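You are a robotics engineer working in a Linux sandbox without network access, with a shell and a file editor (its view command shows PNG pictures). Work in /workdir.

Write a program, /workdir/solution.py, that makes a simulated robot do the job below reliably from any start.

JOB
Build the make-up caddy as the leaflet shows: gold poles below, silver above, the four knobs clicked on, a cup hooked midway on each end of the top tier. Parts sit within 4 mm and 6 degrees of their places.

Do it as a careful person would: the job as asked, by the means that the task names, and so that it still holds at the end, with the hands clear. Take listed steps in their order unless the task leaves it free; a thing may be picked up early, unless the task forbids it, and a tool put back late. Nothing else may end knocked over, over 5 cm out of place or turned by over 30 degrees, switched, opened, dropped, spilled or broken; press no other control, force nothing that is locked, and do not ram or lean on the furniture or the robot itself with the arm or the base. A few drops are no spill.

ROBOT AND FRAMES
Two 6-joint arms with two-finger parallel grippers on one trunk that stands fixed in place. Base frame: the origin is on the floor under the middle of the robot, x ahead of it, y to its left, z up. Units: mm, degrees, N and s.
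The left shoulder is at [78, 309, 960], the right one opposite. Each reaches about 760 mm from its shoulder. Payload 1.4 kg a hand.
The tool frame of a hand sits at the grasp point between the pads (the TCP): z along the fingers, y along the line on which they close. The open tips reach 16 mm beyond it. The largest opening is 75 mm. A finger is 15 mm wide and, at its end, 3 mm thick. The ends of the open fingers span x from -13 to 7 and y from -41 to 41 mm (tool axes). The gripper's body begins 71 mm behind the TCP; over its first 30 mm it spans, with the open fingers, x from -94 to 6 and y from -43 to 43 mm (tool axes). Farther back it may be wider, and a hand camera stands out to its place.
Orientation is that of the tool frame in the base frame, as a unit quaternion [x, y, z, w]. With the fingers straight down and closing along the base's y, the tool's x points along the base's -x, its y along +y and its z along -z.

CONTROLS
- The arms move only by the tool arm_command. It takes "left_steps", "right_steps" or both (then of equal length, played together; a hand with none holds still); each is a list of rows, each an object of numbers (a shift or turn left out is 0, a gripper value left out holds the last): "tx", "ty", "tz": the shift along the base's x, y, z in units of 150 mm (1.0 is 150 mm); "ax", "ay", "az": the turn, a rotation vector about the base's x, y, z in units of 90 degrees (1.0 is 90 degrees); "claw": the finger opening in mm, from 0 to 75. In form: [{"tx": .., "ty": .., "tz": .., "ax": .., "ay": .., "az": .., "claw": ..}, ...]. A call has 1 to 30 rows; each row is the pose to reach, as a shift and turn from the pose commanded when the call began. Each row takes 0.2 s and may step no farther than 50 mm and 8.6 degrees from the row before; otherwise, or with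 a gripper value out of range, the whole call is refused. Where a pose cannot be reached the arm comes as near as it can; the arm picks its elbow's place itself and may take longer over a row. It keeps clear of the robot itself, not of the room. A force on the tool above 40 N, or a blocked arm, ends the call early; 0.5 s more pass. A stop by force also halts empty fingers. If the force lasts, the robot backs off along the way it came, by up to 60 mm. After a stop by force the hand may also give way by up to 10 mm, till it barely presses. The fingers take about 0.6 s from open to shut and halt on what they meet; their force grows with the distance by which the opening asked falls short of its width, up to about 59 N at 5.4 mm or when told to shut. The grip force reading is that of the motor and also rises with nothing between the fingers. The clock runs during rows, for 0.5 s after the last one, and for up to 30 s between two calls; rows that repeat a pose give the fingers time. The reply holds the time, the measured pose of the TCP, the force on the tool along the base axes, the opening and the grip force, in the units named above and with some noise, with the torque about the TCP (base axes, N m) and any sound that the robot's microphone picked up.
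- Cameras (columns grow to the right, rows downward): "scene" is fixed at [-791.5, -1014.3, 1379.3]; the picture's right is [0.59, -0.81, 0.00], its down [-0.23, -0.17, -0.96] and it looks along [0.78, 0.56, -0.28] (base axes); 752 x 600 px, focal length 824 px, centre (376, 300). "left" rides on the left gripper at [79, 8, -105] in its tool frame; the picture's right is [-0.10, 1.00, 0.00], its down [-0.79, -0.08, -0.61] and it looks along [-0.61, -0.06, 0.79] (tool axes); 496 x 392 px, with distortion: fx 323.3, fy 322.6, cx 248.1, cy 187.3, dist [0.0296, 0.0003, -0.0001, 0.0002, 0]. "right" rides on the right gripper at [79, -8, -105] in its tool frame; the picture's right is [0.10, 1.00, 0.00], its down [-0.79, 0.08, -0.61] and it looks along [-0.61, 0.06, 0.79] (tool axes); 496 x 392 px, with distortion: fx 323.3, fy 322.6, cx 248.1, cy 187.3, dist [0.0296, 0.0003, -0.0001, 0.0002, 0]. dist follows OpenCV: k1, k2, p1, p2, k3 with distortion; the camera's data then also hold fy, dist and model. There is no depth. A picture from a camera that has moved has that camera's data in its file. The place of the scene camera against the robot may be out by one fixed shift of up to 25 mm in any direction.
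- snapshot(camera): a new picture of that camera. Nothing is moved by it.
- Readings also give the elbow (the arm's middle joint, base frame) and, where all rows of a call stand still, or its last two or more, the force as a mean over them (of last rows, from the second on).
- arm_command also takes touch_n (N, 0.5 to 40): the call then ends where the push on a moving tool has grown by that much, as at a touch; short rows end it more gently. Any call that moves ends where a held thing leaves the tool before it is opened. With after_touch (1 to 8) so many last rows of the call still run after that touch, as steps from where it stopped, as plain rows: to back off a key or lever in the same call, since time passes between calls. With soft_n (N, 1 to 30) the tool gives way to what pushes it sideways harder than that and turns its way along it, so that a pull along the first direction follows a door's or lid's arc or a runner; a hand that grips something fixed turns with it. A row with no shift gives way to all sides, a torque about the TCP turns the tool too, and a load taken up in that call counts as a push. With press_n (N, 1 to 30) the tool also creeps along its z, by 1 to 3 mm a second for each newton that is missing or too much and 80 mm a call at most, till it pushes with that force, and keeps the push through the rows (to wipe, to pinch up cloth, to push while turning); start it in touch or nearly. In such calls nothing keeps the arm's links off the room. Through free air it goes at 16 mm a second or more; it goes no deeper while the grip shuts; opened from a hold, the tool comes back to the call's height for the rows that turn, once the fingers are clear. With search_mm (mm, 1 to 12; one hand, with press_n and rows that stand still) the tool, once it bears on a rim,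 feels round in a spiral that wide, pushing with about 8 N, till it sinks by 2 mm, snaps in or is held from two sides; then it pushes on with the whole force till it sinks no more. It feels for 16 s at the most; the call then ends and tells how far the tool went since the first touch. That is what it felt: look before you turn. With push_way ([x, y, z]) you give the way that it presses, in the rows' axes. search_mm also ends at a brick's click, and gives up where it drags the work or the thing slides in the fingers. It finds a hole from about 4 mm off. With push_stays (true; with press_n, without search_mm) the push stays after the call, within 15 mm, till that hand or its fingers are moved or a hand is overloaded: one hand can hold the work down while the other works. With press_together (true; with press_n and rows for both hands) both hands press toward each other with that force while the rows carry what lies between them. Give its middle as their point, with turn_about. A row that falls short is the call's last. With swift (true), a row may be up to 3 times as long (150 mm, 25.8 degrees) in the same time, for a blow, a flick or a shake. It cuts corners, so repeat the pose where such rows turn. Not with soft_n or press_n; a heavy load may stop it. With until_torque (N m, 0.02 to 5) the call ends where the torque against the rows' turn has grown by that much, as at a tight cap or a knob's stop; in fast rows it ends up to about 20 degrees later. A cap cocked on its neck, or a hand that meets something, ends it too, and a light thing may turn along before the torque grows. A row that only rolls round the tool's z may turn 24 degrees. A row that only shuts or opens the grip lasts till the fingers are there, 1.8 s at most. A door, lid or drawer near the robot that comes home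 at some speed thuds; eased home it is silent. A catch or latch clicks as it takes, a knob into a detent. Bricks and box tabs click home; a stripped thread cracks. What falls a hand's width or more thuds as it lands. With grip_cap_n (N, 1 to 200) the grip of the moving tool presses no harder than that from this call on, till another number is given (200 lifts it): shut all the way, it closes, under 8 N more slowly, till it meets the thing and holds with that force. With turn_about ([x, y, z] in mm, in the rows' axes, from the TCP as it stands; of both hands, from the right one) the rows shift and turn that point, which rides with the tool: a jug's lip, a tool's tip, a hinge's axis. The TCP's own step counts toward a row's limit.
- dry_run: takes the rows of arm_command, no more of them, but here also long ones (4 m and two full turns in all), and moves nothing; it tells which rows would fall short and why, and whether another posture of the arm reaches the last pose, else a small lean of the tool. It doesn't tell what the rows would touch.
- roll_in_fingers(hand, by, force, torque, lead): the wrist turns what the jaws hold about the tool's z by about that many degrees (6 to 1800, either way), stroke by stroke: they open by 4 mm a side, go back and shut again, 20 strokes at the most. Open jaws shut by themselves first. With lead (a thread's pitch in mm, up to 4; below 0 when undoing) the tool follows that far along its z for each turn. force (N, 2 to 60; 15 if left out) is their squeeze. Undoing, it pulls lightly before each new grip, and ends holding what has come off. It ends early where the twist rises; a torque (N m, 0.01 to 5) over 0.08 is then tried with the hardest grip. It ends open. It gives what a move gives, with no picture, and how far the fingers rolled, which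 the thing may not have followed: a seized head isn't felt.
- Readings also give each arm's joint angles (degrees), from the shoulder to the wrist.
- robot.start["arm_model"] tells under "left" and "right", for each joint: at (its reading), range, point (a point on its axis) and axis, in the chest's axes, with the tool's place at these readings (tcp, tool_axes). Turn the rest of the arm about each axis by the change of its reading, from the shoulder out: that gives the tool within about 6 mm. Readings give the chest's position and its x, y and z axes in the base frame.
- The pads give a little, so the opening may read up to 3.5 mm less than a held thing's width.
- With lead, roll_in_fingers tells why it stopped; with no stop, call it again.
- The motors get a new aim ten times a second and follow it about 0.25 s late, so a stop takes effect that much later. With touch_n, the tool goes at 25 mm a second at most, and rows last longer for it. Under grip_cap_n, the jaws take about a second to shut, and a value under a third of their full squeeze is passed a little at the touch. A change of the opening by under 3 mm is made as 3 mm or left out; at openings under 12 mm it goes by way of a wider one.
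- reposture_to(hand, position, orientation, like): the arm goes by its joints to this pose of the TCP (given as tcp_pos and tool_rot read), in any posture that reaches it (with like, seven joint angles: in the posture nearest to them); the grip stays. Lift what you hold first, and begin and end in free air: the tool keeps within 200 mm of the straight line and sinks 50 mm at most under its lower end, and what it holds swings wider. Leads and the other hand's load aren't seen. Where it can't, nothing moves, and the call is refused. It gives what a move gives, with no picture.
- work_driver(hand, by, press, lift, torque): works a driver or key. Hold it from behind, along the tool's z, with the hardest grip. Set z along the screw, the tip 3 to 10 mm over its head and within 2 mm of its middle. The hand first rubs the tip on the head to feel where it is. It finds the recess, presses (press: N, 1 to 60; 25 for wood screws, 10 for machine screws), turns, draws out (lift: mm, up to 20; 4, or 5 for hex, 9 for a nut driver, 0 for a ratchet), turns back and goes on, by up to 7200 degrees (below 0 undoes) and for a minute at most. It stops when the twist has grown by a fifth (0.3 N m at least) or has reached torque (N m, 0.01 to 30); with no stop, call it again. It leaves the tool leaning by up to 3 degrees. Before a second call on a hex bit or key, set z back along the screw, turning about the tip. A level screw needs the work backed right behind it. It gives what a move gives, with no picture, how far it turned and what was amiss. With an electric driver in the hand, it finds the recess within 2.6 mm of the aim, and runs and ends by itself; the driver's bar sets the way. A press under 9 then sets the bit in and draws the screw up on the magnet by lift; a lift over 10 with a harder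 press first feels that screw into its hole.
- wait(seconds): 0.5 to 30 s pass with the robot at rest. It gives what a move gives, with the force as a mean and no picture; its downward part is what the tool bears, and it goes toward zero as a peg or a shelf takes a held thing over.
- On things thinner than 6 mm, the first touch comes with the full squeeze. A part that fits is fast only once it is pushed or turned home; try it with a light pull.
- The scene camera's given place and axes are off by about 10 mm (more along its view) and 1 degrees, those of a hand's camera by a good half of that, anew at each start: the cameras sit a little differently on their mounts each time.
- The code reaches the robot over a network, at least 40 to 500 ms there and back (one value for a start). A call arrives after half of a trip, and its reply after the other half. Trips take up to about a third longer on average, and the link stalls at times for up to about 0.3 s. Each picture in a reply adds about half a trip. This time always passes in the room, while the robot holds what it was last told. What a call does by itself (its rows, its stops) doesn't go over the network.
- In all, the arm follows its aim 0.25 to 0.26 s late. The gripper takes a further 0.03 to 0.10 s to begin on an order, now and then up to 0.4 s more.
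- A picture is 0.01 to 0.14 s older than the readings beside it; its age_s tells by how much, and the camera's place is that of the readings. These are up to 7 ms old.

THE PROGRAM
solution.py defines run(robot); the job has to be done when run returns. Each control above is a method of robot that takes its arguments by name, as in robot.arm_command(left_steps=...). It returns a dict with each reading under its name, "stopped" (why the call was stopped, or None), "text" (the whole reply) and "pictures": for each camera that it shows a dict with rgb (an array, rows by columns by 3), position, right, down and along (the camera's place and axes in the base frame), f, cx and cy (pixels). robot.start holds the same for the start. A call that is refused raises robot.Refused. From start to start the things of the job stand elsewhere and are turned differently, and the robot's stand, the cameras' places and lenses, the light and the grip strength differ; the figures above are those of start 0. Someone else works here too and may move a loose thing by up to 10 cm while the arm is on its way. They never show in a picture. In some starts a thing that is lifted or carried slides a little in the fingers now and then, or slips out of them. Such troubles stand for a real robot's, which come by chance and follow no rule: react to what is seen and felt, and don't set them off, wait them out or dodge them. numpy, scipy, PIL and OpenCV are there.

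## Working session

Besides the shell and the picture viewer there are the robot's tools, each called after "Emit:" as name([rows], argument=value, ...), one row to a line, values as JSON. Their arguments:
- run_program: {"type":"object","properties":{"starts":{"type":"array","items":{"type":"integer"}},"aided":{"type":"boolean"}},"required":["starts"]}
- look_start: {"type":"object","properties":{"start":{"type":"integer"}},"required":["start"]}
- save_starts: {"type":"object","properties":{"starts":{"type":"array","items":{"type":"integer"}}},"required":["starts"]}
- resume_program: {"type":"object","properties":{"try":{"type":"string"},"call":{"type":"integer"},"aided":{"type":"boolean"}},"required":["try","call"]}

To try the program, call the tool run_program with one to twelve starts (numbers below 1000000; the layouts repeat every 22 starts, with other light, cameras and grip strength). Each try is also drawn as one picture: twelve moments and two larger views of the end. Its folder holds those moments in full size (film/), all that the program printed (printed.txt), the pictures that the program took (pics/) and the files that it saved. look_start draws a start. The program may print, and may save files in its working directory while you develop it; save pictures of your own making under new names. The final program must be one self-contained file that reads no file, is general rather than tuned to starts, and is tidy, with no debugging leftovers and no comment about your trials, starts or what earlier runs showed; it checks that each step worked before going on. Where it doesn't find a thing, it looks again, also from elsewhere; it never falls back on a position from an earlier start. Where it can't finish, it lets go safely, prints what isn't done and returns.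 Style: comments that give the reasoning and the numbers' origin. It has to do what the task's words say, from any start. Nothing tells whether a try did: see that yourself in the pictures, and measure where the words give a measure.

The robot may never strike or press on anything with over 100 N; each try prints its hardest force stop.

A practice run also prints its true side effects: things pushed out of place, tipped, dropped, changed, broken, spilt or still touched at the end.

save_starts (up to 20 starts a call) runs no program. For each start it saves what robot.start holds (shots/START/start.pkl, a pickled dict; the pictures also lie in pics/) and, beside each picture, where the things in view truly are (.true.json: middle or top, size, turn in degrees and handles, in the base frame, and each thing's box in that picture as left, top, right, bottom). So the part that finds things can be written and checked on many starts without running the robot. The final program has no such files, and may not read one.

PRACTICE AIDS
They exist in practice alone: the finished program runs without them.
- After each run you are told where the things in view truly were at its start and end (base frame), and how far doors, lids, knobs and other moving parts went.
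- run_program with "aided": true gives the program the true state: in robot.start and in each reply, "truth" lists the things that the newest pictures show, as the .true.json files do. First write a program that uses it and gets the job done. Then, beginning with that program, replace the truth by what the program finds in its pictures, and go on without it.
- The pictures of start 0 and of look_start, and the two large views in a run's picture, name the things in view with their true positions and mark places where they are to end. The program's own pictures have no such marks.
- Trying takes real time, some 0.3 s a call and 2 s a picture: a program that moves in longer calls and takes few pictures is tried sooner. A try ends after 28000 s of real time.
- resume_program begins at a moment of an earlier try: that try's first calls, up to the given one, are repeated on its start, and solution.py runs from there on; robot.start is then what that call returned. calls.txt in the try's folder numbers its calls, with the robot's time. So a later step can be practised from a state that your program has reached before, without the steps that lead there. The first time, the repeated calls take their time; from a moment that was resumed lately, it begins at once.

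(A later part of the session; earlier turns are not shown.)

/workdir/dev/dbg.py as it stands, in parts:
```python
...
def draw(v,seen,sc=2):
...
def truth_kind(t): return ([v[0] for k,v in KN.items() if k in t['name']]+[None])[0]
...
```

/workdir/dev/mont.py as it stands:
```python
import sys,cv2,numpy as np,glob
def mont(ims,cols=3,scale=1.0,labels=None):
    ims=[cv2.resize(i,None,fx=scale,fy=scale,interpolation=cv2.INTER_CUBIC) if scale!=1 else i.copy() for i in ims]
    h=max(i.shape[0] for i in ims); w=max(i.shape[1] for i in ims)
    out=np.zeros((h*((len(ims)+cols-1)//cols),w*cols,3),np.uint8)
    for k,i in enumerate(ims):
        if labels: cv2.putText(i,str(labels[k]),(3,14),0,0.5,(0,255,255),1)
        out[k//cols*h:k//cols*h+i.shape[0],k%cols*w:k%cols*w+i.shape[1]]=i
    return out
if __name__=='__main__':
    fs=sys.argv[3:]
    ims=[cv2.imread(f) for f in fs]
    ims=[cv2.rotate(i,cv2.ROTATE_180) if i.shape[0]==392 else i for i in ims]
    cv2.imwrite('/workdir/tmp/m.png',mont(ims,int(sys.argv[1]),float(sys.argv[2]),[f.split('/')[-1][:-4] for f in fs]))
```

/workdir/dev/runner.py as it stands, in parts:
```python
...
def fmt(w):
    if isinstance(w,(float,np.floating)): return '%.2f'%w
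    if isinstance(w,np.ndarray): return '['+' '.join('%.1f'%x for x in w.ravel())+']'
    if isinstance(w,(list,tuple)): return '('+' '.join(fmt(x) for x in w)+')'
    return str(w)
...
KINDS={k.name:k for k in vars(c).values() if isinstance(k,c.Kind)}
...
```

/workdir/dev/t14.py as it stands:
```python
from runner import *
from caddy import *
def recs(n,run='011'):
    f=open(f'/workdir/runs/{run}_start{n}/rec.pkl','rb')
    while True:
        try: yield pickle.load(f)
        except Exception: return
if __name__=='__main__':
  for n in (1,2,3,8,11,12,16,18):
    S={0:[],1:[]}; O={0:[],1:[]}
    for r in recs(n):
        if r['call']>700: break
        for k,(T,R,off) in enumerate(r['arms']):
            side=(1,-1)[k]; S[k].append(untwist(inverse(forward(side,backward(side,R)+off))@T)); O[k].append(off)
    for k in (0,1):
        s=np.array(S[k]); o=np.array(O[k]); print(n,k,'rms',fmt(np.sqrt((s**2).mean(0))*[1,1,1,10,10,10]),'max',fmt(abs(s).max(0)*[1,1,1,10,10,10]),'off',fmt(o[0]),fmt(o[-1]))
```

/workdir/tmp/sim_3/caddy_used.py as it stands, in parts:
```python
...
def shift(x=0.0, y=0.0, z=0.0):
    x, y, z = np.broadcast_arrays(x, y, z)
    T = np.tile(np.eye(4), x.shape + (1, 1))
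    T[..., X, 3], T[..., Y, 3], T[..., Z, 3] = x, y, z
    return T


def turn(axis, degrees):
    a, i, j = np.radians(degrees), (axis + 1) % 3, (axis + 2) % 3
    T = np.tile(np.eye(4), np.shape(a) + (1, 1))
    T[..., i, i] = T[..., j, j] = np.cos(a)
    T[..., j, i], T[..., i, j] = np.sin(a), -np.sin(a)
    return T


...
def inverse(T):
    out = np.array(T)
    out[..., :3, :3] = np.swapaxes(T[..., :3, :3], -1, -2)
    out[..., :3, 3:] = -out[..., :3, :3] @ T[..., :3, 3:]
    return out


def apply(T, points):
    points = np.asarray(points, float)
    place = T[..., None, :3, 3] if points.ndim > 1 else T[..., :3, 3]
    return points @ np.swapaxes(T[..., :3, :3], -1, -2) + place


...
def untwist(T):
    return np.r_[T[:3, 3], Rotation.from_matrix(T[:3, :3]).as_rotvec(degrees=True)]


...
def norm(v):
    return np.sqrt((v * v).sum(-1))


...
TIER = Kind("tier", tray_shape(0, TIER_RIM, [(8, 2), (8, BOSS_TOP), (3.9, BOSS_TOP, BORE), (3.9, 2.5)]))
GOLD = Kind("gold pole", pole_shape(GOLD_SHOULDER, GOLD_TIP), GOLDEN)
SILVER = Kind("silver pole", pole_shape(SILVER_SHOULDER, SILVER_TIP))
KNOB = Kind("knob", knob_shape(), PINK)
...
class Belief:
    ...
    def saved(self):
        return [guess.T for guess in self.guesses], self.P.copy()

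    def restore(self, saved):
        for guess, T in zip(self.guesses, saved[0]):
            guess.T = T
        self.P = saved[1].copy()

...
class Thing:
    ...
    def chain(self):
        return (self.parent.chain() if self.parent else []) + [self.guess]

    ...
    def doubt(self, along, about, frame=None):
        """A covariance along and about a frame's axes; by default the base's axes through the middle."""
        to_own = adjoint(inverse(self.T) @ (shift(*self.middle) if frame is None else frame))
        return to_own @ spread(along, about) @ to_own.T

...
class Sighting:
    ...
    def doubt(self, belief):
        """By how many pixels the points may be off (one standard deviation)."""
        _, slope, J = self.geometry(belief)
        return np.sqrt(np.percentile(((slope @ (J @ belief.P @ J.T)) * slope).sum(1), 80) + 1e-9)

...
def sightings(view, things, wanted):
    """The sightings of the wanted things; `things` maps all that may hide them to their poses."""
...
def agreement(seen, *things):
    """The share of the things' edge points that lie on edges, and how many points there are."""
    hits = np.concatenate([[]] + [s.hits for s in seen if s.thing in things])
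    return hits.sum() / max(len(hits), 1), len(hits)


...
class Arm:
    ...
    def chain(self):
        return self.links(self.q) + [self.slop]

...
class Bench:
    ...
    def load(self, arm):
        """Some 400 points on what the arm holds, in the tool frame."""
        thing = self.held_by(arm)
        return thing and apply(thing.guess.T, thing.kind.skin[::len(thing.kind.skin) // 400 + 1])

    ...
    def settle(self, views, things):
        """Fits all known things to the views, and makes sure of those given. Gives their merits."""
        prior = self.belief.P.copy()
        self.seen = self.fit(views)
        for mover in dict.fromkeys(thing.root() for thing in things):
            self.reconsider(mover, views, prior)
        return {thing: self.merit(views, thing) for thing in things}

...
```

View /workdir/tmp/m.png

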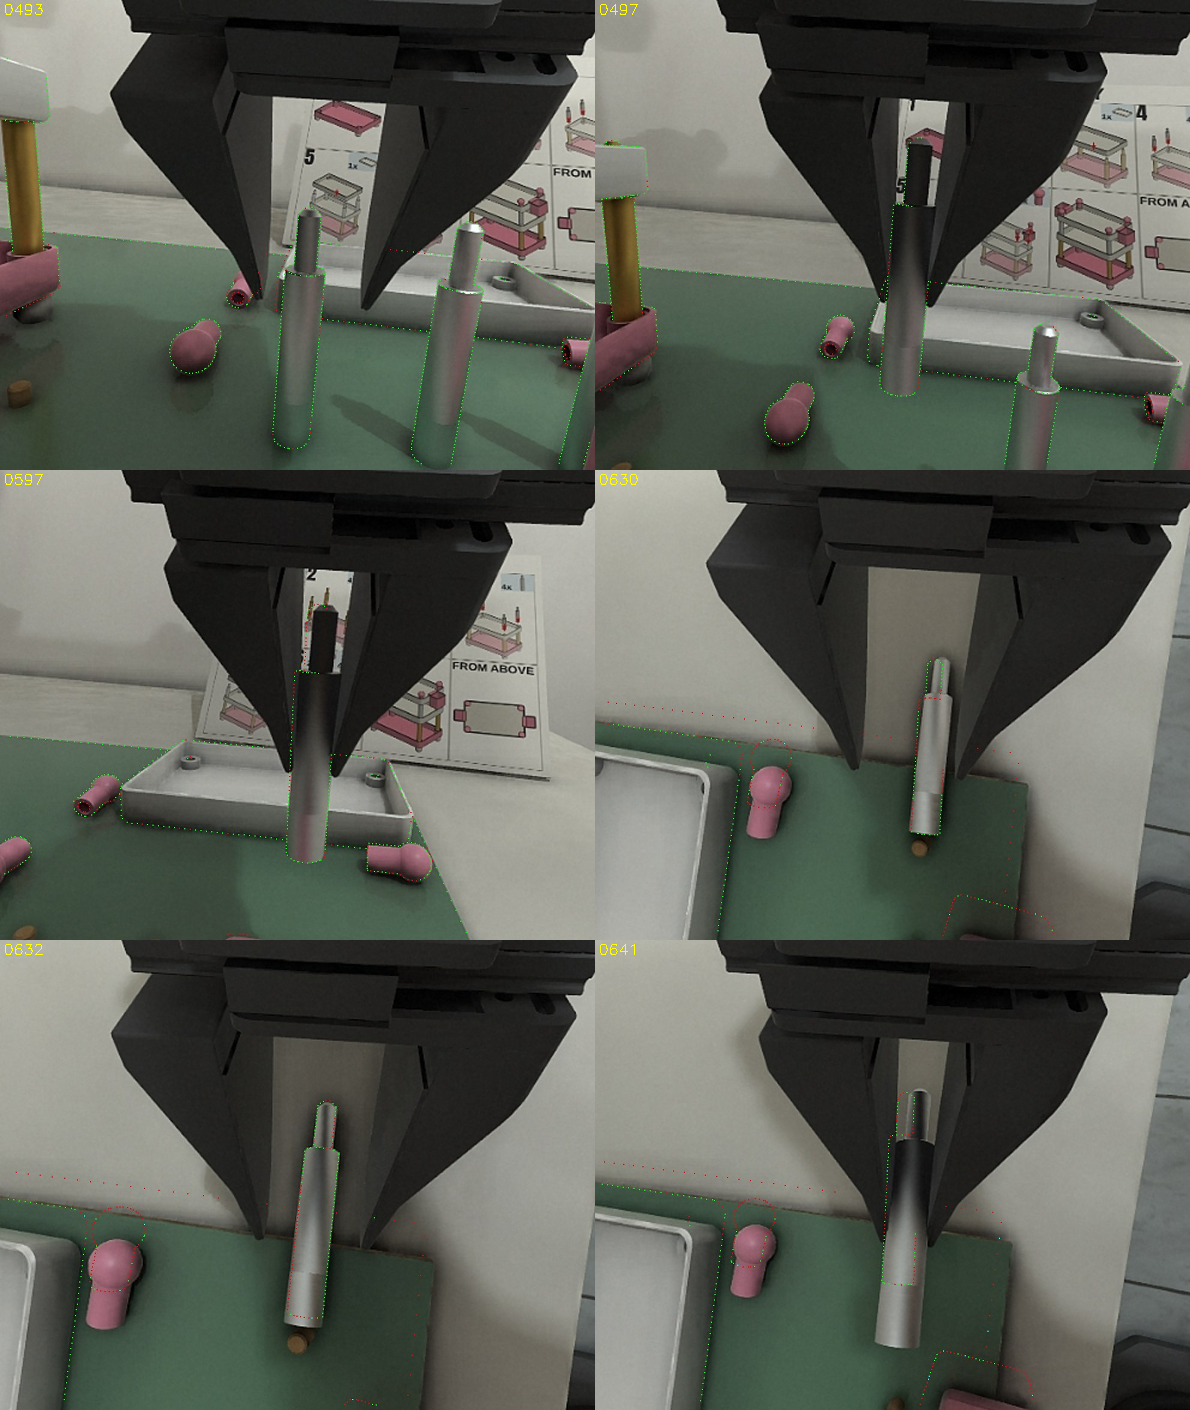

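```bash
cd /workdir/dev; cat > t31.py <<'EOF'
from t14 import *
import glob
for n in sys.argv[2:]:
    fs=sorted(glob.glob(f'/workdir/runs/{sys.argv[1]}_start{n}/ck/*.pkl'),key=lambda f:int(f.split('_')[-1][:-4])); print('start',n)
    m0=None; last=None
    for f in fs:
        b=load(f); m=[a.mount.T for a in b.arms]; m0=m0 or m
        row=np.concatenate([np.r_[(M[:3,3]-M0[:3,3]),untwist(M@inverse(M0))[3:],a.offsets] for a,M,M0 in zip(b.arms,m,m0)])
        if last is None or abs(row-last).max()>0.5:
            last=row
            print('%-18s'%f.split('/')[-1][:-4],fmt(row[:6]),fmt(row[6:12]),'|',fmt(row[12:18]),fmt(row[18:]))
    print('   sd',[fmt(10*np.sqrt(np.diag(b.belief.P)[a.mount.slot])) for a in b.arms],[fmt(10*np.array([np.sqrt(np.diag(b.belief.P)[e.slot]).max() for e in a.errors])) for a in b.arms])
EOF
python3 t31.py 015 4 1 3 7 13 14 16 18
```

```text
start 4
survey_85          [0.0 0.0 0.0 0.0 0.0 0.0] [0.1 0.3 -0.2 3.2 0.5 1.6] | [0.0 0.0 0.0 0.0 0.0 0.0] [0.7 0.1 -0.7 2.2 -0.2 0.9]
base_166           [0.1 -0.0 -0.3 -0.0 0.1 -0.0] [0.1 0.9 -0.8 3.4 0.5 1.2] | [-0.1 -0.0 -0.1 0.0 0.0 -0.1] [0.4 -0.1 -0.1 1.9 -0.2 1.0]
silverpole4_877    [0.3 -0.4 -0.8 -0.1 0.0 -0.1] [0.3 0.8 -0.3 3.6 0.6 0.9] | [-0.6 -0.4 -0.4 0.2 0.2 -0.6] [0.7 0.1 -0.4 2.1 -0.1 0.4]
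   sd ['[2.7 1.5 2.5 0.6 1.0 1.0]', '[3.5 1.6 2.4 0.4 1.2 1.5]'] ['[nan nan nan nan nan nan]', '[nan nan nan nan nan nan]']
start 1
survey_83          [0.0 0.0 0.0 0.0 0.0 0.0] [-0.5 0.2 -0.9 -1.0 0.1 -1.6] | [0.0 0.0 0.0 0.0 0.0 0.0] [-0.2 0.1 -0.8 0.9 -1.7 0.6]
base_168           [0.1 0.2 -0.1 0.1 -0.0 0.1] [-0.6 0.1 -0.6 -1.2 0.2 -1.4] | [0.2 -0.0 -0.6 0.0 0.1 -0.0] [-0.2 0.2 -0.5 0.7 -1.7 0.6]
goldpole4_342      [0.4 0.1 -0.6 0.0 -0.1 0.0] [-0.6 0.0 -0.2 -1.4 0.2 -1.6] | [0.4 0.2 -1.2 0.1 0.0 0.1] [-0.3 0.0 -0.0 0.4 -1.7 0.8]
silverpole3_520    [0.7 -0.0 -1.3 -0.0 -0.1 -0.0] [-0.6 0.1 -0.1 -1.4 0.2 -1.6] | [0.5 0.2 -1.4 0.1 0.0 0.1] [-0.2 0.1 0.1 0.4 -1.6 0.8]
knob4_824          [0.9 0.0 -1.6 0.0 -0.1 -0.0] [-0.7 0.2 -0.0 -1.6 0.2 -1.6] | [0.7 0.2 -1.9 0.1 0.1 0.1] [-0.2 0.1 0.2 0.2 -1.6 0.8]
   sd ['[2.7 1.4 2.4 0.6 1.0 1.0]', '[2.6 1.4 2.2 0.5 1.0 1.0]'] ['[nan nan nan nan nan nan]', '[nan nan nan nan nan nan]']
start 3
survey_63          [0.0 0.0 0.0 0.0 0.0 0.0] [1.1 -0.1 -0.4 0.5 -0.1 -0.9] | [0.0 0.0 0.0 0.0 0.0 0.0] [0.3 -0.1 -1.2 -1.1 0.7 -2.5]
base_118           [0.1 0.2 -0.5 0.0 0.1 0.0] [1.1 -0.2 0.1 0.2 0.0 -0.8] | [-0.0 0.0 -0.0 0.0 0.0 0.0] [0.3 0.1 -1.2 -1.1 0.6 -2.4]
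goldpole1_167      [0.1 0.3 -0.7 0.1 0.1 0.1] [1.2 -0.1 0.2 0.0 0.1 -0.8] | [0.5 0.4 -0.7 0.1 -0.1 0.1] [0.4 0.1 -0.4 -1.7 0.8 -2.1]
silverpole3_475    [0.4 0.3 -1.3 0.1 0.1 0.1] [1.2 0.3 -0.0 0.2 -0.0 -1.0] | [0.8 0.5 -1.1 0.1 -0.2 0.2] [0.4 0.2 -0.2 -1.7 0.6 -2.1]
knob4_763          [0.6 0.4 -2.0 0.1 0.1 0.1] [1.2 0.5 -0.0 0.1 -0.0 -0.8] | [1.0 0.3 -1.6 0.1 -0.1 0.1] [0.4 0.2 -0.3 -1.7 0.6 -2.1]
   sd ['[2.8 1.4 2.1 0.4 0.9 1.0]', '[2.8 1.5 2.2 0.5 1.0 1.0]'] ['[nan nan nan nan nan nan]', '[nan nan nan nan nan nan]']
start 7
survey_63          [0.0 0.0 0.0 0.0 0.0 0.0] [1.4 0.3 0.3 5.3 -0.2 2.5] | [0.0 0.0 0.0 0.0 0.0 0.0] [1.1 -0.1 -0.5 2.6 -1.4 -0.3]
base_90            [0.0 -0.0 -0.0 -0.0 -0.0 -0.0] [1.4 0.3 0.5 5.1 -0.2 2.4] | [0.2 -0.1 -0.5 -0.0 0.0 -0.0] [1.2 -0.1 0.0 2.1 -1.4 -0.4]
goldpole1_130      [0.0 -0.0 -0.2 -0.0 0.0 -0.0] [1.5 0.3 0.6 5.0 -0.1 2.3] | [0.3 -0.1 -0.9 -0.0 0.1 -0.0] [1.3 -0.3 0.6 1.8 -1.4 -0.5]
goldpole3_204      [0.2 0.0 -0.8 0.0 0.1 0.0] [1.4 0.3 0.6 5.1 -0.2 2.2] | [0.4 -0.1 -1.1 -0.0 0.0 -0.0] [1.2 -0.4 0.7 1.9 -1.4 -0.4]
silverpole2_405    [0.5 -0.1 -1.3 -0.0 0.1 -0.1] [1.4 0.3 0.7 5.2 -0.2 2.2] | [0.6 -0.1 -1.4 -0.0 0.0 0.0] [1.3 -0.4 0.6 2.0 -1.4 -0.4]
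   sd ['[2.8 1.5 2.7 0.6 1.1 1.0]', '[2.8 1.5 2.5 0.6 1.0 1.0]'] ['[nan nan nan nan nan nan]', '[nan nan nan nan nan nan]']
start 13
survey_72          [0.0 0.0 0.0 0.0 0.0 0.0] [1.3 0.1 -0.9 -0.9 0.5 0.4] | [0.0 0.0 0.0 0.0 0.0 0.0] [0.8 0.0 -1.0 -3.6 0.8 3.1]
base_165           [0.1 0.0 -0.4 0.0 0.0 -0.0] [1.3 -0.0 -0.5 -1.2 0.5 0.4] | [0.4 -0.1 -0.9 -0.0 -0.0 -0.0] [0.9 0.0 -0.6 -3.9 0.9 3.1]
goldpole4_359      [0.4 0.0 -1.1 0.0 0.1 -0.0] [1.4 -0.2 -0.0 -1.4 0.5 0.4] | [0.6 -0.1 -1.2 -0.0 -0.0 -0.0] [0.9 0.0 -0.3 -4.1 0.9 3.2]
knob4_821          [0.7 0.1 -1.6 0.0 -0.0 0.0] [1.3 0.1 -0.1 -1.3 0.5 0.4] | [0.6 -0.1 -1.4 -0.0 -0.0 -0.0] [0.9 0.0 -0.2 -4.2 0.8 3.1]
   sd ['[2.9 1.5 2.5 0.6 1.1 1.0]', '[2.3 1.3 2.1 0.4 0.9 0.9]'] ['[nan nan nan nan nan nan]', '[nan nan nan nan nan nan]']
start 14
survey_61          [0.0 0.0 0.0 0.0 0.0 0.0] [1.2 0.4 -0.9 -1.5 -1.3 0.3] | [0.0 0.0 0.0 0.0 0.0 0.0] [0.6 0.2 -1.8 -1.9 -1.4 -0.3]
base_113           [0.2 0.2 -0.4 0.1 0.0 0.1] [1.3 0.1 -0.2 -2.0 -1.3 0.5] | [0.0 0.0 0.0 0.0 -0.0 0.0] [0.6 0.3 -1.6 -2.1 -1.4 -0.2]
base_182           [0.3 0.3 -0.5 0.1 -0.0 0.1] [1.2 -0.1 0.3 -2.3 -1.2 0.5] | [0.3 -0.1 -0.6 0.0 -0.0 -0.0] [0.6 -0.1 -0.5 -2.7 -1.5 -0.2]
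goldpole3_305      [0.5 0.3 -0.9 0.1 0.0 0.1] [1.2 -0.0 0.3 -2.4 -1.2 0.5] | [0.5 -0.2 -1.1 -0.0 0.0 -0.0] [0.6 -0.2 -0.1 -3.0 -1.5 -0.3]
silverpole3_516    [0.7 0.3 -1.4 0.1 0.0 0.1] [1.2 -0.0 0.4 -2.4 -1.2 0.4] | [0.7 -0.2 -1.7 -0.1 0.0 -0.1] [0.8 -0.0 -0.4 -2.9 -1.5 -0.4]
cup2_874           [0.9 0.5 -1.8 0.2 0.0 0.1] [1.2 -0.1 0.5 -2.4 -1.3 0.5] | [1.0 -0.4 -2.2 -0.1 -0.0 -0.1] [0.9 0.0 -0.4 -2.9 -1.6 -0.5]
   sd ['[2.6 1.3 2.2 0.5 0.9 1.0]', '[2.7 1.4 2.3 0.5 0.9 1.0]'] ['[nan nan nan nan nan nan]', '[nan nan nan nan nan nan]']
start 16
survey_105         [0.0 0.0 0.0 0.0 0.0 0.0] [-2.0 0.2 -1.2 -1.0 0.5 -0.1] | [0.0 0.0 0.0 0.0 0.0 0.0] [-2.3 0.3 -0.5 3.8 -0.0 1.8]
goldpole3_246      [0.2 -0.2 -0.5 -0.1 -0.0 -0.1] [-2.2 0.2 -1.0 -1.1 0.5 -0.3] | [0.1 0.0 -0.4 0.0 0.0 0.0] [-2.5 0.3 -0.0 3.6 0.0 2.0]
silverpole4_528    [0.5 -0.3 -1.0 -0.1 -0.0 -0.1] [-2.1 0.4 -1.1 -1.0 0.5 -0.4] | [0.2 0.2 -0.7 0.1 0.1 0.1] [-2.6 0.3 0.1 3.6 0.1 2.1]
   sd ['[3.0 1.6 2.7 0.6 1.1 1.0]', '[2.7 1.4 2.4 0.5 1.0 1.0]'] ['[nan nan nan nan nan nan]', '[nan nan nan nan nan nan]']
start 18
survey_83          [0.0 0.0 0.0 0.0 0.0 0.0] [1.1 0.0 -0.6 -0.2 -1.0 -0.1] | [0.0 0.0 0.0 0.0 0.0 0.0] [-0.1 0.3 -1.1 -1.0 0.9 -1.4]
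goldpole1_177      [0.0 0.0 -0.3 0.0 0.0 0.0] [1.2 0.2 -0.5 -0.3 -1.0 -0.2] | [0.2 0.3 -0.7 0.1 0.1 0.1] [-0.3 0.7 -0.8 -1.2 1.2 -1.0]
goldpole3_256      [0.3 0.0 -0.8 -0.0 0.0 0.0] [1.1 0.2 -0.5 -0.4 -1.0 -0.3] | [0.4 0.3 -0.7 0.1 -0.0 0.1] [-0.3 0.5 -0.4 -1.4 1.1 -1.0]
silverpole2_443    [0.6 -0.1 -1.4 -0.0 0.0 -0.0] [1.1 0.2 -0.3 -0.5 -1.0 -0.3] | [0.6 0.2 -1.2 0.1 -0.0 0.1] [-0.3 0.5 -0.4 -1.4 1.1 -1.0]
knob2_645          [0.8 -0.0 -1.9 -0.0 0.0 -0.0] [1.0 0.2 -0.3 -0.5 -1.0 -0.2] | [0.7 0.1 -1.5 0.0 0.0 0.1] [-0.3 0.5 -0.5 -1.3 1.0 -1.1]
   sd ['[2.9 1.5 2.3 0.5 1.0 1.1]', '[2.6 1.4 2.4 0.6 1.0 1.0]'] ['[nan nan nan nan nan nan]', '[nan nan nan nan nan nan]']/workdir/dev/t31.py:12: RuntimeWarning: invalid value encountered in sqrt
  print('   sd',[fmt(10*np.sqrt(np.diag(b.belief.P)[a.mount.slot])) for a in b.arms],[fmt(10*np.array([np.sqrt(np.diag(b.belief.P)[e.slot]).max() for e in a.errors])) for a in b.arms])
```

```bash
cd /workdir; grep -H fingers runs/01[45]_start*/log.txt | sed 's/runs.//;s/.log.txt//' | paste - - | awk '{print $1,$5,$6,$7,$8,"|",$13,$14,$15,$16}'; grep " held " runs/015_start4/log.txt | cut -c1-80;  python3 dev/mont.py 2 0.6 runs/015_start4/ov/00{04,06,10,12}.jpg
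```

```text
014_start1:4 ((0.94 115) (0.93 120)) | ((0.99 126) (0.94 119))
014_start1:10 ((0.91 120) (0.91 117)) | ((0.87 116) (0.95 129))
014_start13:4 ((0.99 113) (0.93 113)) | ((0.92 122) (0.81 129))
014_start13:10 ((0.98 115) (0.98 116)) | ((0.92 129) (0.92 126))
014_start14:4 ((0.96 92) (1.00 91)) | ((0.96 128) (0.91 138))
014_start14:10 ((0.93 112) (0.96 112)) | ((0.82 128) (0.93 120))
014_start16:4 ((0.94 111) (0.96 109)) | ((0.93 123) (0.83 128))
014_start16:10 ((0.98 107) (0.85 108)) | ((0.88 133) (0.94 122))
014_start18:4 ((0.98 102) (0.96 99)) | ((0.94 117) (0.79 126))
014_start18:10 ((1.00 113) (0.89 112)) | ((0.94 126) (1.00 128))
014_start3:4 ((0.96 109) (0.91 108)) | ((0.95 116) (0.84 120))
014_start3:10 ((0.84 118) (0.92 118)) | ((0.80 120) (0.84 123))
014_start4:4 ((0.95 117) (0.96 114)) | ((0.94 117) (0.86 133))
014_start4:10 ((0.90 121) (0.92 127)) | ((0.82 134) (0.96 109))
014_start7:4 ((0.97 112) (0.98 114)) | ((0.95 128) (0.94 126))
014_start7:10 ((0.98 107) (0.97 109)) | ((0.86 132) (0.93 120))
015_start1:4 ((0.94 115) (0.93 120)) | ((0.99 126) (0.94 119))
015_start1:10 ((0.91 120) (0.93 117)) | ((0.89 116) (0.95 129))
015_start13:4 ((0.99 113) (0.93 113)) | ((0.92 122) (0.82 129))
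015_start13:10 ((0.99 116) (0.99 115)) | ((0.94 129) (0.92 126))
015_start14:4 ((0.97 91) (1.00 91)) | ((0.95 128) (0.91 138))
015_start14:10 ((0.91 112) (0.97 113)) | ((0.81 128) (0.93 120))
015_start16:4 ((0.94 111) (0.96 109)) | ((0.93 122) (0.83 128))
015_start16:10 ((0.97 107) (0.82 108)) | ((0.88 133) (0.95 121))
015_start18:4 ((0.98 102) (0.96 99)) | ((0.94 117) (0.81 126))
015_start18:10 ((0.99 114) (0.91 112)) | ((0.94 126) (1.00 128))
015_start3:4 ((0.97 109) (0.91 108)) | ((0.95 116) (0.83 120))
015_start3:10 ((0.85 118) (0.92 118)) | ((0.80 120) (0.85 123))
015_start3:964 2 the cup has | 015_start4:4 5 fingers left
015_start4:6 ((0.94 117) (0.87 134)) | ((0.59 112) (0.20 112))
015_start4:12 ((0.22 126) (0.07 120)) | ((0.97 112) (0.99 114))
015_start7:6 ((0.95 128) (0.94 126)) | ((0.98 108) (0.98 109))
015_start7:12 ((0.84 131) (0.94 121)) |    
95 185   held [-1.0 -0.1 -0.8 -0.3 -2.4 -0.9] 42.90
125 242   held [1.1 -5.4 4.8 -1.5 1.7 1.1] 19.40
154 291   held [1.9 -0.1 -0.3 0.1 0.7 0.4] 2.70
180 335   held [0.1 -0.3 -1.7 -0.2 2.4 -0.4] 43.70
207 383   held [-0.6 -1.5 -0.8 2.6 1.5 -1.2] 12.50
273 500   held [-0.7 0.1 0.6 0.4 1.4 -0.2] 12.50
327 582   held [-1.0 -0.2 -0.9 0.1 -0.2 0.1] 12.50
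372 649   held [-0.6 -2.9 -0.9 1.8 0.3 -0.8] 12.50
417 742   held [-0.7 0.1 -1.0 -1.1 -0.9 0.7] 2.70
497 885   held [-1.0 -5.2 -0.4 0.3 3.1 0.5] 12.50
555 965   held [2.7 -0.0 0.1 -0.1 -0.7 -0.1] 12.50
597 1034   held [-1.7 -4.2 -1.2 1.4 2.8 -0.9] 12.50
641 1105   held [-1.5 -0.3 0.5 -1.3 -0.7 -0.4] 12.90
```

View /workdir/tmp/m.png

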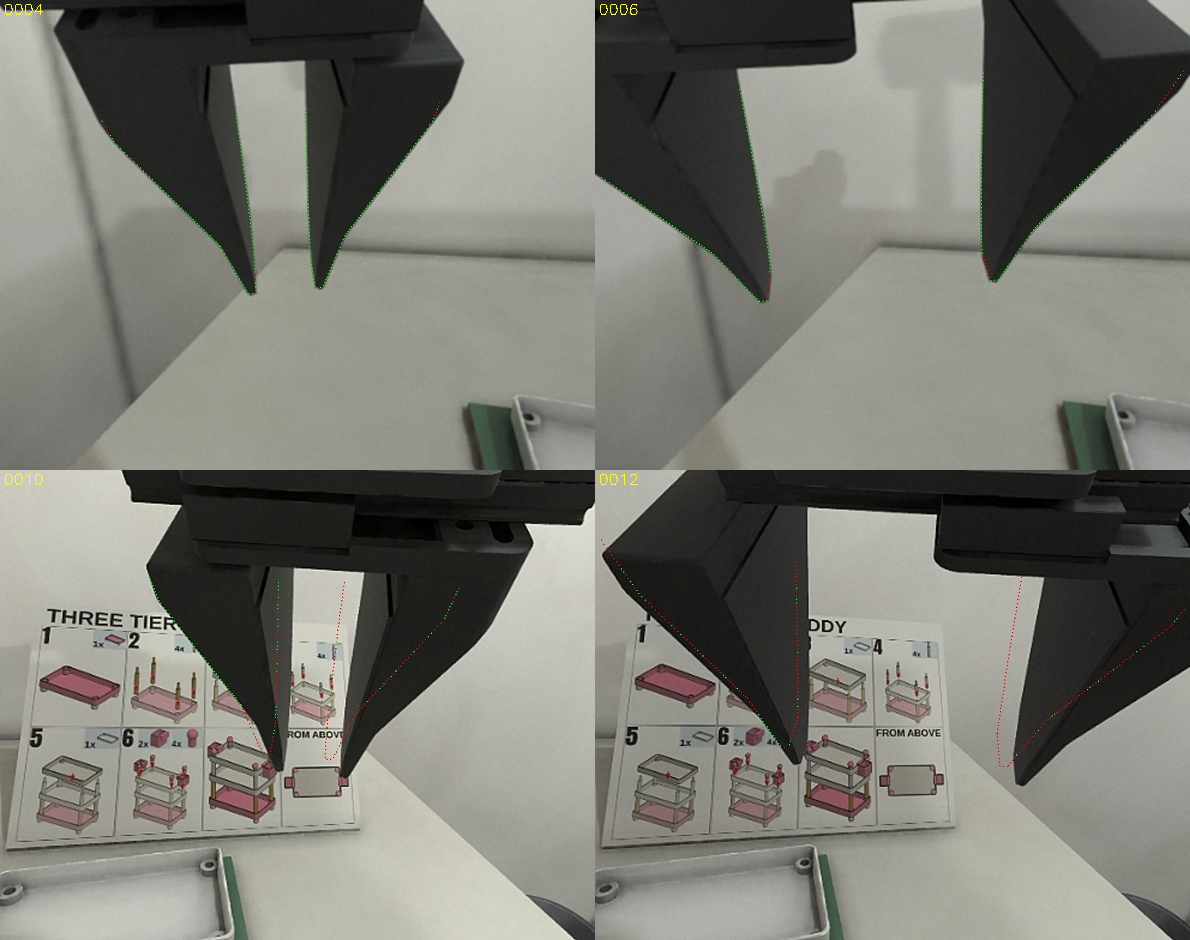

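```bash
cd /workdir/dev; cp -r src ../tmp/src_v4; cat > t32.py <<'EOF'
"""truth helpers; slides in the hand"""
from t14 import *
CEN={'base':(0,0,21),'tier':(0,0,13),'gold pole':(0,0,59),'silver pole':(0,0,43.5),'knob':(0,0,18),'cup':(4,0,22.5)}
def align(known,truth,skip=()):
    A,B=[],[]
    for i,(k,T,h) in enumerate(known):
        if k in CEN and not h and i not in skip:
            p=apply(T,CEN[k]); ts=[np.array(t['centre']) for t in truth if truth_kind(t) is KINDS[k]]
            if ts:
                t=min(ts,key=lambda t:norm(t-p))
                if norm(t-p)<40: A.append(p); B.append(t)
    A,B=np.array(A),np.array(B)
    if len(A)<4: return None
    w=np.ones(len(A))
    for _ in range(6):
        a,b=w@A/w.sum(),w@B/w.sum(); d=(A-a)[:,:2]; e=(B-b)[:,:2]
        yaw=np.degrees(np.arctan2(w@(d[:,0]*e[:,1]-d[:,1]*e[:,0]),w@(d*e).sum(1)))
        M=shift(*b)@turn(Z,yaw)@shift(*-a); w=1/(1+(norm(apply(M,A)-B)/2)**2)
    return M
def true_centre(M,k,T,truth):
    p=apply(T,CEN[k]); ts=[apply(inverse(M),np.array(t['centre'])) for t in truth if truth_kind(t) is KINDS[k]]
    return min(ts,key=lambda t:norm(t-p)) if ts else None
if __name__=='__main__':
  for run,ns in (('011',(1,2,3,8,11,12,16,18)),('014',(1,3,4,7,13,14,16,18)),('015',(1,3,4,7,13,14,16,18))):
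    for n in ns:
        last=None; out=[]; N=0
        for r in recs(n,run):
            held=[(i,k,T) for i,(k,T,h) in enumerate(r['known']) if h]
            M=held and r['truth'] and align(r['known'],r['truth'])
            if M is None or not len(M) or r['call']>900: last=None; continue
            i,k,T=held[0]; t=true_centre(M,k,T,r['truth'])
            if t is None: continue
            a=min(r['arms'],key=lambda a:norm(a[0][:3,3]-t))[0]; p=apply(inverse(a),t); N+=last is None
            if last and last[0]==k and 4.5<norm(p-last[1])<40: out.append('%d %s %s'%(r['call'],k[:4],fmt((p-last[1]).round()).replace('.0','')))
            last=k,p
        print(run,n,N,'; '.join(out)[:400])
EOF
python3 t32.py
```

```text
011 1 16 530 silv [-6 -1 -4]
011 2 20 107 base [2 6 -1]; 132 gold [-7 -0 -2]; 170 gold [-5 -1 -3]; 602 knob [-23 -1 -14]; 606 knob [-8 2 -3]; 712 knob [5 -5 1]
011 3 1 315 tier [5 -3 6]; 503 tier [6 0 -1]; 570 knob [-13 -4 -25]; 684 knob [-14 -2 -27]
011 8 17 103 gold [-5 2 0]; 348 tier [-4 5 1]
011 11 22 63 knob [-2 2 4]
011 12 23 278 tier [0 -1 7]; 282 tier [5 4 8]; 473 tier [1 6 6]; 477 tier [5 2 8]; 625 knob [3 -0 -4]
011 16 15 497 tier [6 -2 7]; 560 knob [1 4 -3]; 577 knob [3 6 -6]; 595 knob [4 4 -3]; 621 knob [-0 -8 -1]; 624 knob [-1 -4 2]
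011 18 17 66 knob [-17 2 -34]; 217 gold [2 -1 -5]; 756 knob [-8 2 -5]; 769 knob [6 3 -3]; 776 knob [-4 4 -7]
014 1 4 
014 3 3 
014 4 4 129 cup [-2 5 4]
014 7 2 
014 13 6 
014 14 5 
014 16 2 
014 18 3 102 knob [-22 2 -28]
015 1 19 457 silv [-3 -0 -4]; 500 silv [-6 -0 -6]; 726 knob [19 -3 -11]; 730 knob [6 -1 -3]; 852 cup [-8 1 -6]; 877 cup [9 -1 1]; 892 cup [-12 -0 -4]
015 3 19 279 gold [-10 2 1]; 750 knob [-9 -5 -16]; 754 knob [-10 2 -4]; 765 knob [33 -0 13]; 773 knob [-26 -2 -10]; 777 knob [-7 2 -5]; 839 cup [-6 -3 -6]; 864 cup [3 3 3]
015 4 13 128 knob [-5 5 -2]; 213 gold [-6 3 -1]; 217 gold [6 -2 -0]; 378 gold [-7 4 -1]; 382 gold [7 -2 -0]; 563 silv [-6 -8 -2]; 648 silv [13 0 2]; 671 silv [1 -3 4]; 675 silv [-7 1 -5]; 679 silv [4 1 6]; 691 silv [4 -3 -5]
015 7 11 380 silv [-9 -2 -4]
015 13 19 619 tier [5 2 2]; 878 cup [-1 -7 0]
015 14 20 448 silv [-5 -2 -6]
015 16 15 322 tier [5 4 6]; 553 tier [5 0 11]; 557 tier [3 2 4]; 638 knob [2 2 -4]
015 18 18 99 knob [-27 1 -29]; 284 gold [-12 0 -1]; 590 knob [-8 -0 -2]; 756 cup [-7 -3 -5]; 760 cup [-6 2 -8]; 764 cup [14 0 11]
```

```bash
cd /workdir/dev; cat > t33.py <<'EOF'
"""re-run settle on recorded looks: t33.py MODE [starts]; MODE: log (looks that had a refit or kept line), all"""
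from t32 import *
import os,glob
c.note=lambda *w: None
def near_align(b,truth,mover):
    known=[(x.kind.name,x.T,x.parent in b.arms) for x in b.known]; skip=[i for i,x in enumerate(b.known) if x is mover]
    M=align(known,truth,skip)
    if M is None: return
    A=[];W=[]
    for i,(k,T,h) in enumerate(known):
        if k in CEN and not h and i not in skip:
            t=true_centre(M,k,T,truth); p=apply(T,CEN[k])
            if t is not None and norm(t-p)<8: A.append(t-p); W.append(np.exp(-norm(p-mover.middle)/50))
    return M@shift(*np.average(A,0,W)) if A else M
def err(b,truth,thing):
    M=near_align(b,truth,thing); t=M is not None and true_centre(M,thing.kind.name,thing.T,truth)
    return np.full(3,np.nan) if t is None or t is False else apply(thing.T,CEN[thing.kind.name])-t
def looks(run,n,mode):
    d=f'/workdir/runs/{run}_start{n}'; tried={int(l.split()[0]) for l in open(d+'/log.txt') if ' refit ' in l or ' kept ' in l}
    for r in recs(n,run):
        f=d+'/lk/%04d.pkl'%r['call']
        if r['call']<=STOP.get(n,9999) and len(r['merits'])<=2 and (mode=='all' or (r['call'] in tried)==(mode=='log')): yield r,f
STOP={1:844,3:835,4:0,7:487,16:700}
if __name__=='__main__':
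  for n in map(int,sys.argv[2:]):
    for r,f in looks('015',n,sys.argv[1]):
        b,views,things=load(f); t=things[0]; e0=err(b,r['truth'],t); saved=b.belief.saved()
        b.seen=b.fit(views); e1=err(b,r['truth'],t); s1=agreement(b.seen,t); b.belief.restore(saved); T1=t.T
        m=b.settle(views,things); e2=err(b,r['truth'],t)
        if norm(e1-e2)>1.5: print(n,r['call'],t.kind.name,'held' if t.parent in b.arms else 'rest',len(views),'prior',fmt(e0),'fit',fmt(e1),fmt(s1),'new',fmt(e2),fmt(agreement(b.seen,t)),'BETTER' if norm(e2)<norm(e1)-1 else 'WORSE' if norm(e2)>norm(e1)+1 else '',flush=True)
EOF
(python3 t33.py log 1 3 7 > ../tmp/a.txt 2>&1 &  python3 t33.py log 13 14 16 18 > ../tmp/b.txt 2>&1; wait); cat ../tmp/a.txt ../tmp/b.txt
```

```text
1 111 base rest 1 prior [59.1 8.4 -0.3] fit [58.7 6.8 -0.4] (0.07 147) new [0.2 4.0 0.2] (1.00 181) BETTER
1 130 knob held 1 prior [0.6 0.4 0.7] fit [1.5 0.7 2.1] (0.35 54) new [6.6 4.6 0.8] (0.81 53) WORSE
1 461 silver pole held 2 prior [1.7 0.4 -3.7] fit [0.6 -0.8 -3.1] (0.80 123) new [0.4 -0.7 -0.4] (0.97 120) BETTER
1 486 silver pole rest 1 prior [-0.6 -0.5 -0.1] fit [-0.8 -0.4 -0.1] (0.64 93) new [-0.5 -0.7 6.7] (0.92 105) WORSE
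1 676 knob held 2 prior [-1.4 2.8 -1.9] fit [-1.6 2.4 -2.0] (0.53 95) new [-0.3 1.8 -1.1] (0.73 98) BETTER
3 124 gold pole rest 1 prior [0.5 -0.2 0.1] fit [0.5 0.4 0.1] (0.56 93) new [-0.1 -2.0 1.3] (0.84 109) WORSE
3 260 gold pole rest 1 prior [-0.5 -0.6 0.1] fit [0.7 -0.8 0.0] (0.59 85) new [2.6 3.5 6.3] (0.95 94) WORSE
3 528 tier rest 1 prior [0.1 -0.4 -0.3] fit [0.3 -1.0 -0.2] (0.61 147) new [-0.3 3.6 -0.6] (0.90 134) WORSE
3 530 tier rest 1 prior [-0.3 3.6 -0.6] fit [-0.2 3.6 -0.5] (0.81 130) new [-2.6 4.6 -0.4] (0.95 134) WORSE
7 251 tier rest 1 prior [-0.2 2.2 -0.9] fit [-0.3 1.8 -0.9] (0.56 94) new [0.9 -1.9 -0.9] (0.87 93) 
7 359 silver pole rest 1 prior [-0.2 0.5 -0.0] fit [-0.7 0.5 -0.0] (0.63 102) new [-0.7 0.5 10.2] (0.92 118) WORSE
7 366 silver pole rest 1 prior [-0.4 0.1 10.3] fit [-0.4 -0.3 10.1] (0.74 171) new [-0.6 -0.6 8.7] (0.86 168) BETTER
7 487 tier rest 1 prior [-0.0 0.3 -0.4] fit [-0.1 0.7 -0.5] (0.49 112) new [-1.2 4.1 -15.1] (0.81 126) WORSE
13 79 cup rest 1 prior [-0.7 -0.5 0.7] fit [-0.7 -0.5 0.7] (0.41 101) new [1.4 -0.5 -0.9] (0.71 100) 
13 103 knob rest 1 prior [0.8 -1.0 0.6] fit [-0.3 0.9 0.5] (0.50 80) new [1.6 1.2 -1.0] (0.71 81) WORSE
13 106 knob rest 1 prior [1.6 1.2 -1.0] fit [2.5 1.7 -1.4] (0.52 98) new [4.7 2.8 -1.7] (0.64 98) WORSE
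13 156 base held 1 prior [-0.4 3.0 5.7] fit [1.2 2.1 0.7] (0.48 60) new [0.8 3.5 -1.1] (0.78 60) WORSE
13 192 gold pole held 2 prior [1.4 0.7 8.6] fit [0.6 0.0 7.6] (0.81 233) new [0.9 -0.4 -0.2] (0.94 230) BETTER
13 733 knob rest 1 prior [0.3 -0.5 -0.5] fit [0.4 -0.5 -0.5] (0.59 61) new [2.2 -1.9 -1.3] (0.86 59) WORSE
14 84 cup rest 1 prior [1.9 -2.3 1.6] fit [0.6 -0.8 1.5] (0.54 146) new [1.1 -1.5 -0.2] (0.87 143) 
14 112 knob rest 1 prior [-41.3 34.5 0.9] fit [-41.5 35.1 0.9] (0.03 81) new [-16.9 14.9 1.1] (0.30 72) BETTER
14 429 silver pole rest 1 prior [0.4 -0.2 -0.1] fit [0.5 -0.8 -0.1] (0.72 114) new [0.9 -0.7 5.4] (0.98 123) WORSE
14 845 cup rest 1 prior [0.1 0.4 1.0] fit [0.2 0.5 1.0] (0.54 149) new [0.8 -1.9 -0.3] (0.80 148) 
16 301 tier rest 1 prior [0.3 -1.2 -0.6] fit [0.3 -1.3 -0.5] (0.77 98) new [-0.0 0.7 -0.6] (0.96 102) 
16 493 silver pole rest 1 prior [0.2 0.5 -0.3] fit [0.2 0.6 -0.3] (0.84 169) new [1.3 2.5 -0.2] (0.92 167) WORSE
16 586 knob held 1 prior [-0.1 1.0 -0.1] fit [0.2 0.1 -0.2] (0.42 31) new [-0.1 9.0 -4.6] (0.74 31) WORSE
16 593 knob held 2 prior [0.7 5.1 -10.8] fit [0.8 3.1 -14.6] (0.32 74) new [0.6 0.1 -0.4] (0.69 74) BETTER
16 676 knob held 1 prior [-0.5 1.6 -2.9] fit [-0.3 0.8 -3.1] (0.59 56) new [0.0 1.1 -0.8] (0.69 58) BETTER
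18 111 base rest 1 prior [0.0 0.9 -0.7] fit [0.0 1.0 -0.7] (0.47 124) new [3.4 1.6 -1.5] (0.95 113) WORSE
18 137 gold pole rest 1 prior [0.5 0.1 -0.3] fit [0.1 -1.5 -0.4] (0.70 104) new [-0.3 -2.6 3.2] (0.82 110) WORSE
18 140 gold pole rest 1 prior [-0.3 -2.6 3.2] fit [-0.3 -2.4 2.9] (0.53 184) new [0.6 -0.4 1.1] (0.81 178) BETTER
18 262 gold pole rest 1 prior [-0.8 0.3 -0.4] fit [-1.1 1.2 -0.4] (0.57 92) new [-0.6 3.9 7.3] (0.89 103) WORSE
18 291 gold pole held 2 prior [3.1 3.6 0.6] fit [2.1 4.8 1.3] (0.72 202) new [1.1 0.2 0.4] (0.93 199) BETTER
18 532 tier rest 1 prior [0.4 -1.3 -0.9] fit [0.6 -1.7 -0.9] (0.54 97) new [-1.4 -1.3 -6.0] (0.98 98) WORSE
18 756 cup held 2 prior [6.3 -3.0 -8.9] fit [8.1 -2.8 -7.7] (0.40 181) new [-1.6 1.6 -6.4] (0.66 170) BETTER
18 760 cup held 2 prior [2.0 -0.9 -17.3] fit [4.0 -0.8 -16.6] (0.22 175) new [-1.3 0.6 -14.0] (0.34 179) BETTER
18 764 cup held 2 prior [-16.8 4.5 3.3] fit [-17.6 4.2 5.0] (0.21 146) new [1.3 1.0 0.4] (0.73 150) BETTER
18 768 cup held 2 prior [8.1 2.3 2.0] fit [5.6 1.3 -0.5] (0.62 171) new [-0.2 0.6 0.7] (0.61 168) BETTER
18 789 cup rest 1 prior [-2.3 -1.4 0.3] fit [-2.2 -1.4 -0.0] (0.40 173) new [1.6 -1.0 -1.8] (0.71 167) 
```

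```bash
cd /workdir/dev; cat > t34.py <<'EOF'
"""overlays of the prior and of the plain fit: t34.py start:call ..."""
from t33 import *
ims=[]
for a in sys.argv[1:]:
    n,call=a.split(':'); b,views,things=load('/workdir/runs/015_start%s/lk/%04d.pkl'%(n,int(call)))
    v=views[0]; arm=[a for a in b.arms if v.chain[-1] is a.mount][0]
    seen=sightings(v,{t:t.T for t in b.known},b.known)
    for s in seen: s.hits=np.full(len(s.points),.1)
    print(a,arm.name,'q',fmt(arm.q),[(s.thing.kind.name,round(s.doubt(b.belief),1)) for s in seen if s.thing is things[0] or s.thing.kind is MAT])
    ims.append(draw(v,seen,2)); seen=b.fit(views); ims.append(draw(v,seen,2))
cv2.imwrite('../tmp/m.png',mont(ims,2,.6))
EOF
python3 t34.py 7:359 7:487 3:260
```

```text
7:359 left q [-71.6 63.0 44.8 16.2 -1.7 -4.1] [('mat', 2.1), ('silver pole', 5.3)]
7:487 right q [50.3 72.2 39.7 17.9 -24.5 -22.0] [('mat', 3.8), ('tier', 4.0)]
3:260 right q [61.4 55.8 59.2 7.7 1.3 2.1] [('mat', 2.3), ('gold pole', 4.8)]
```

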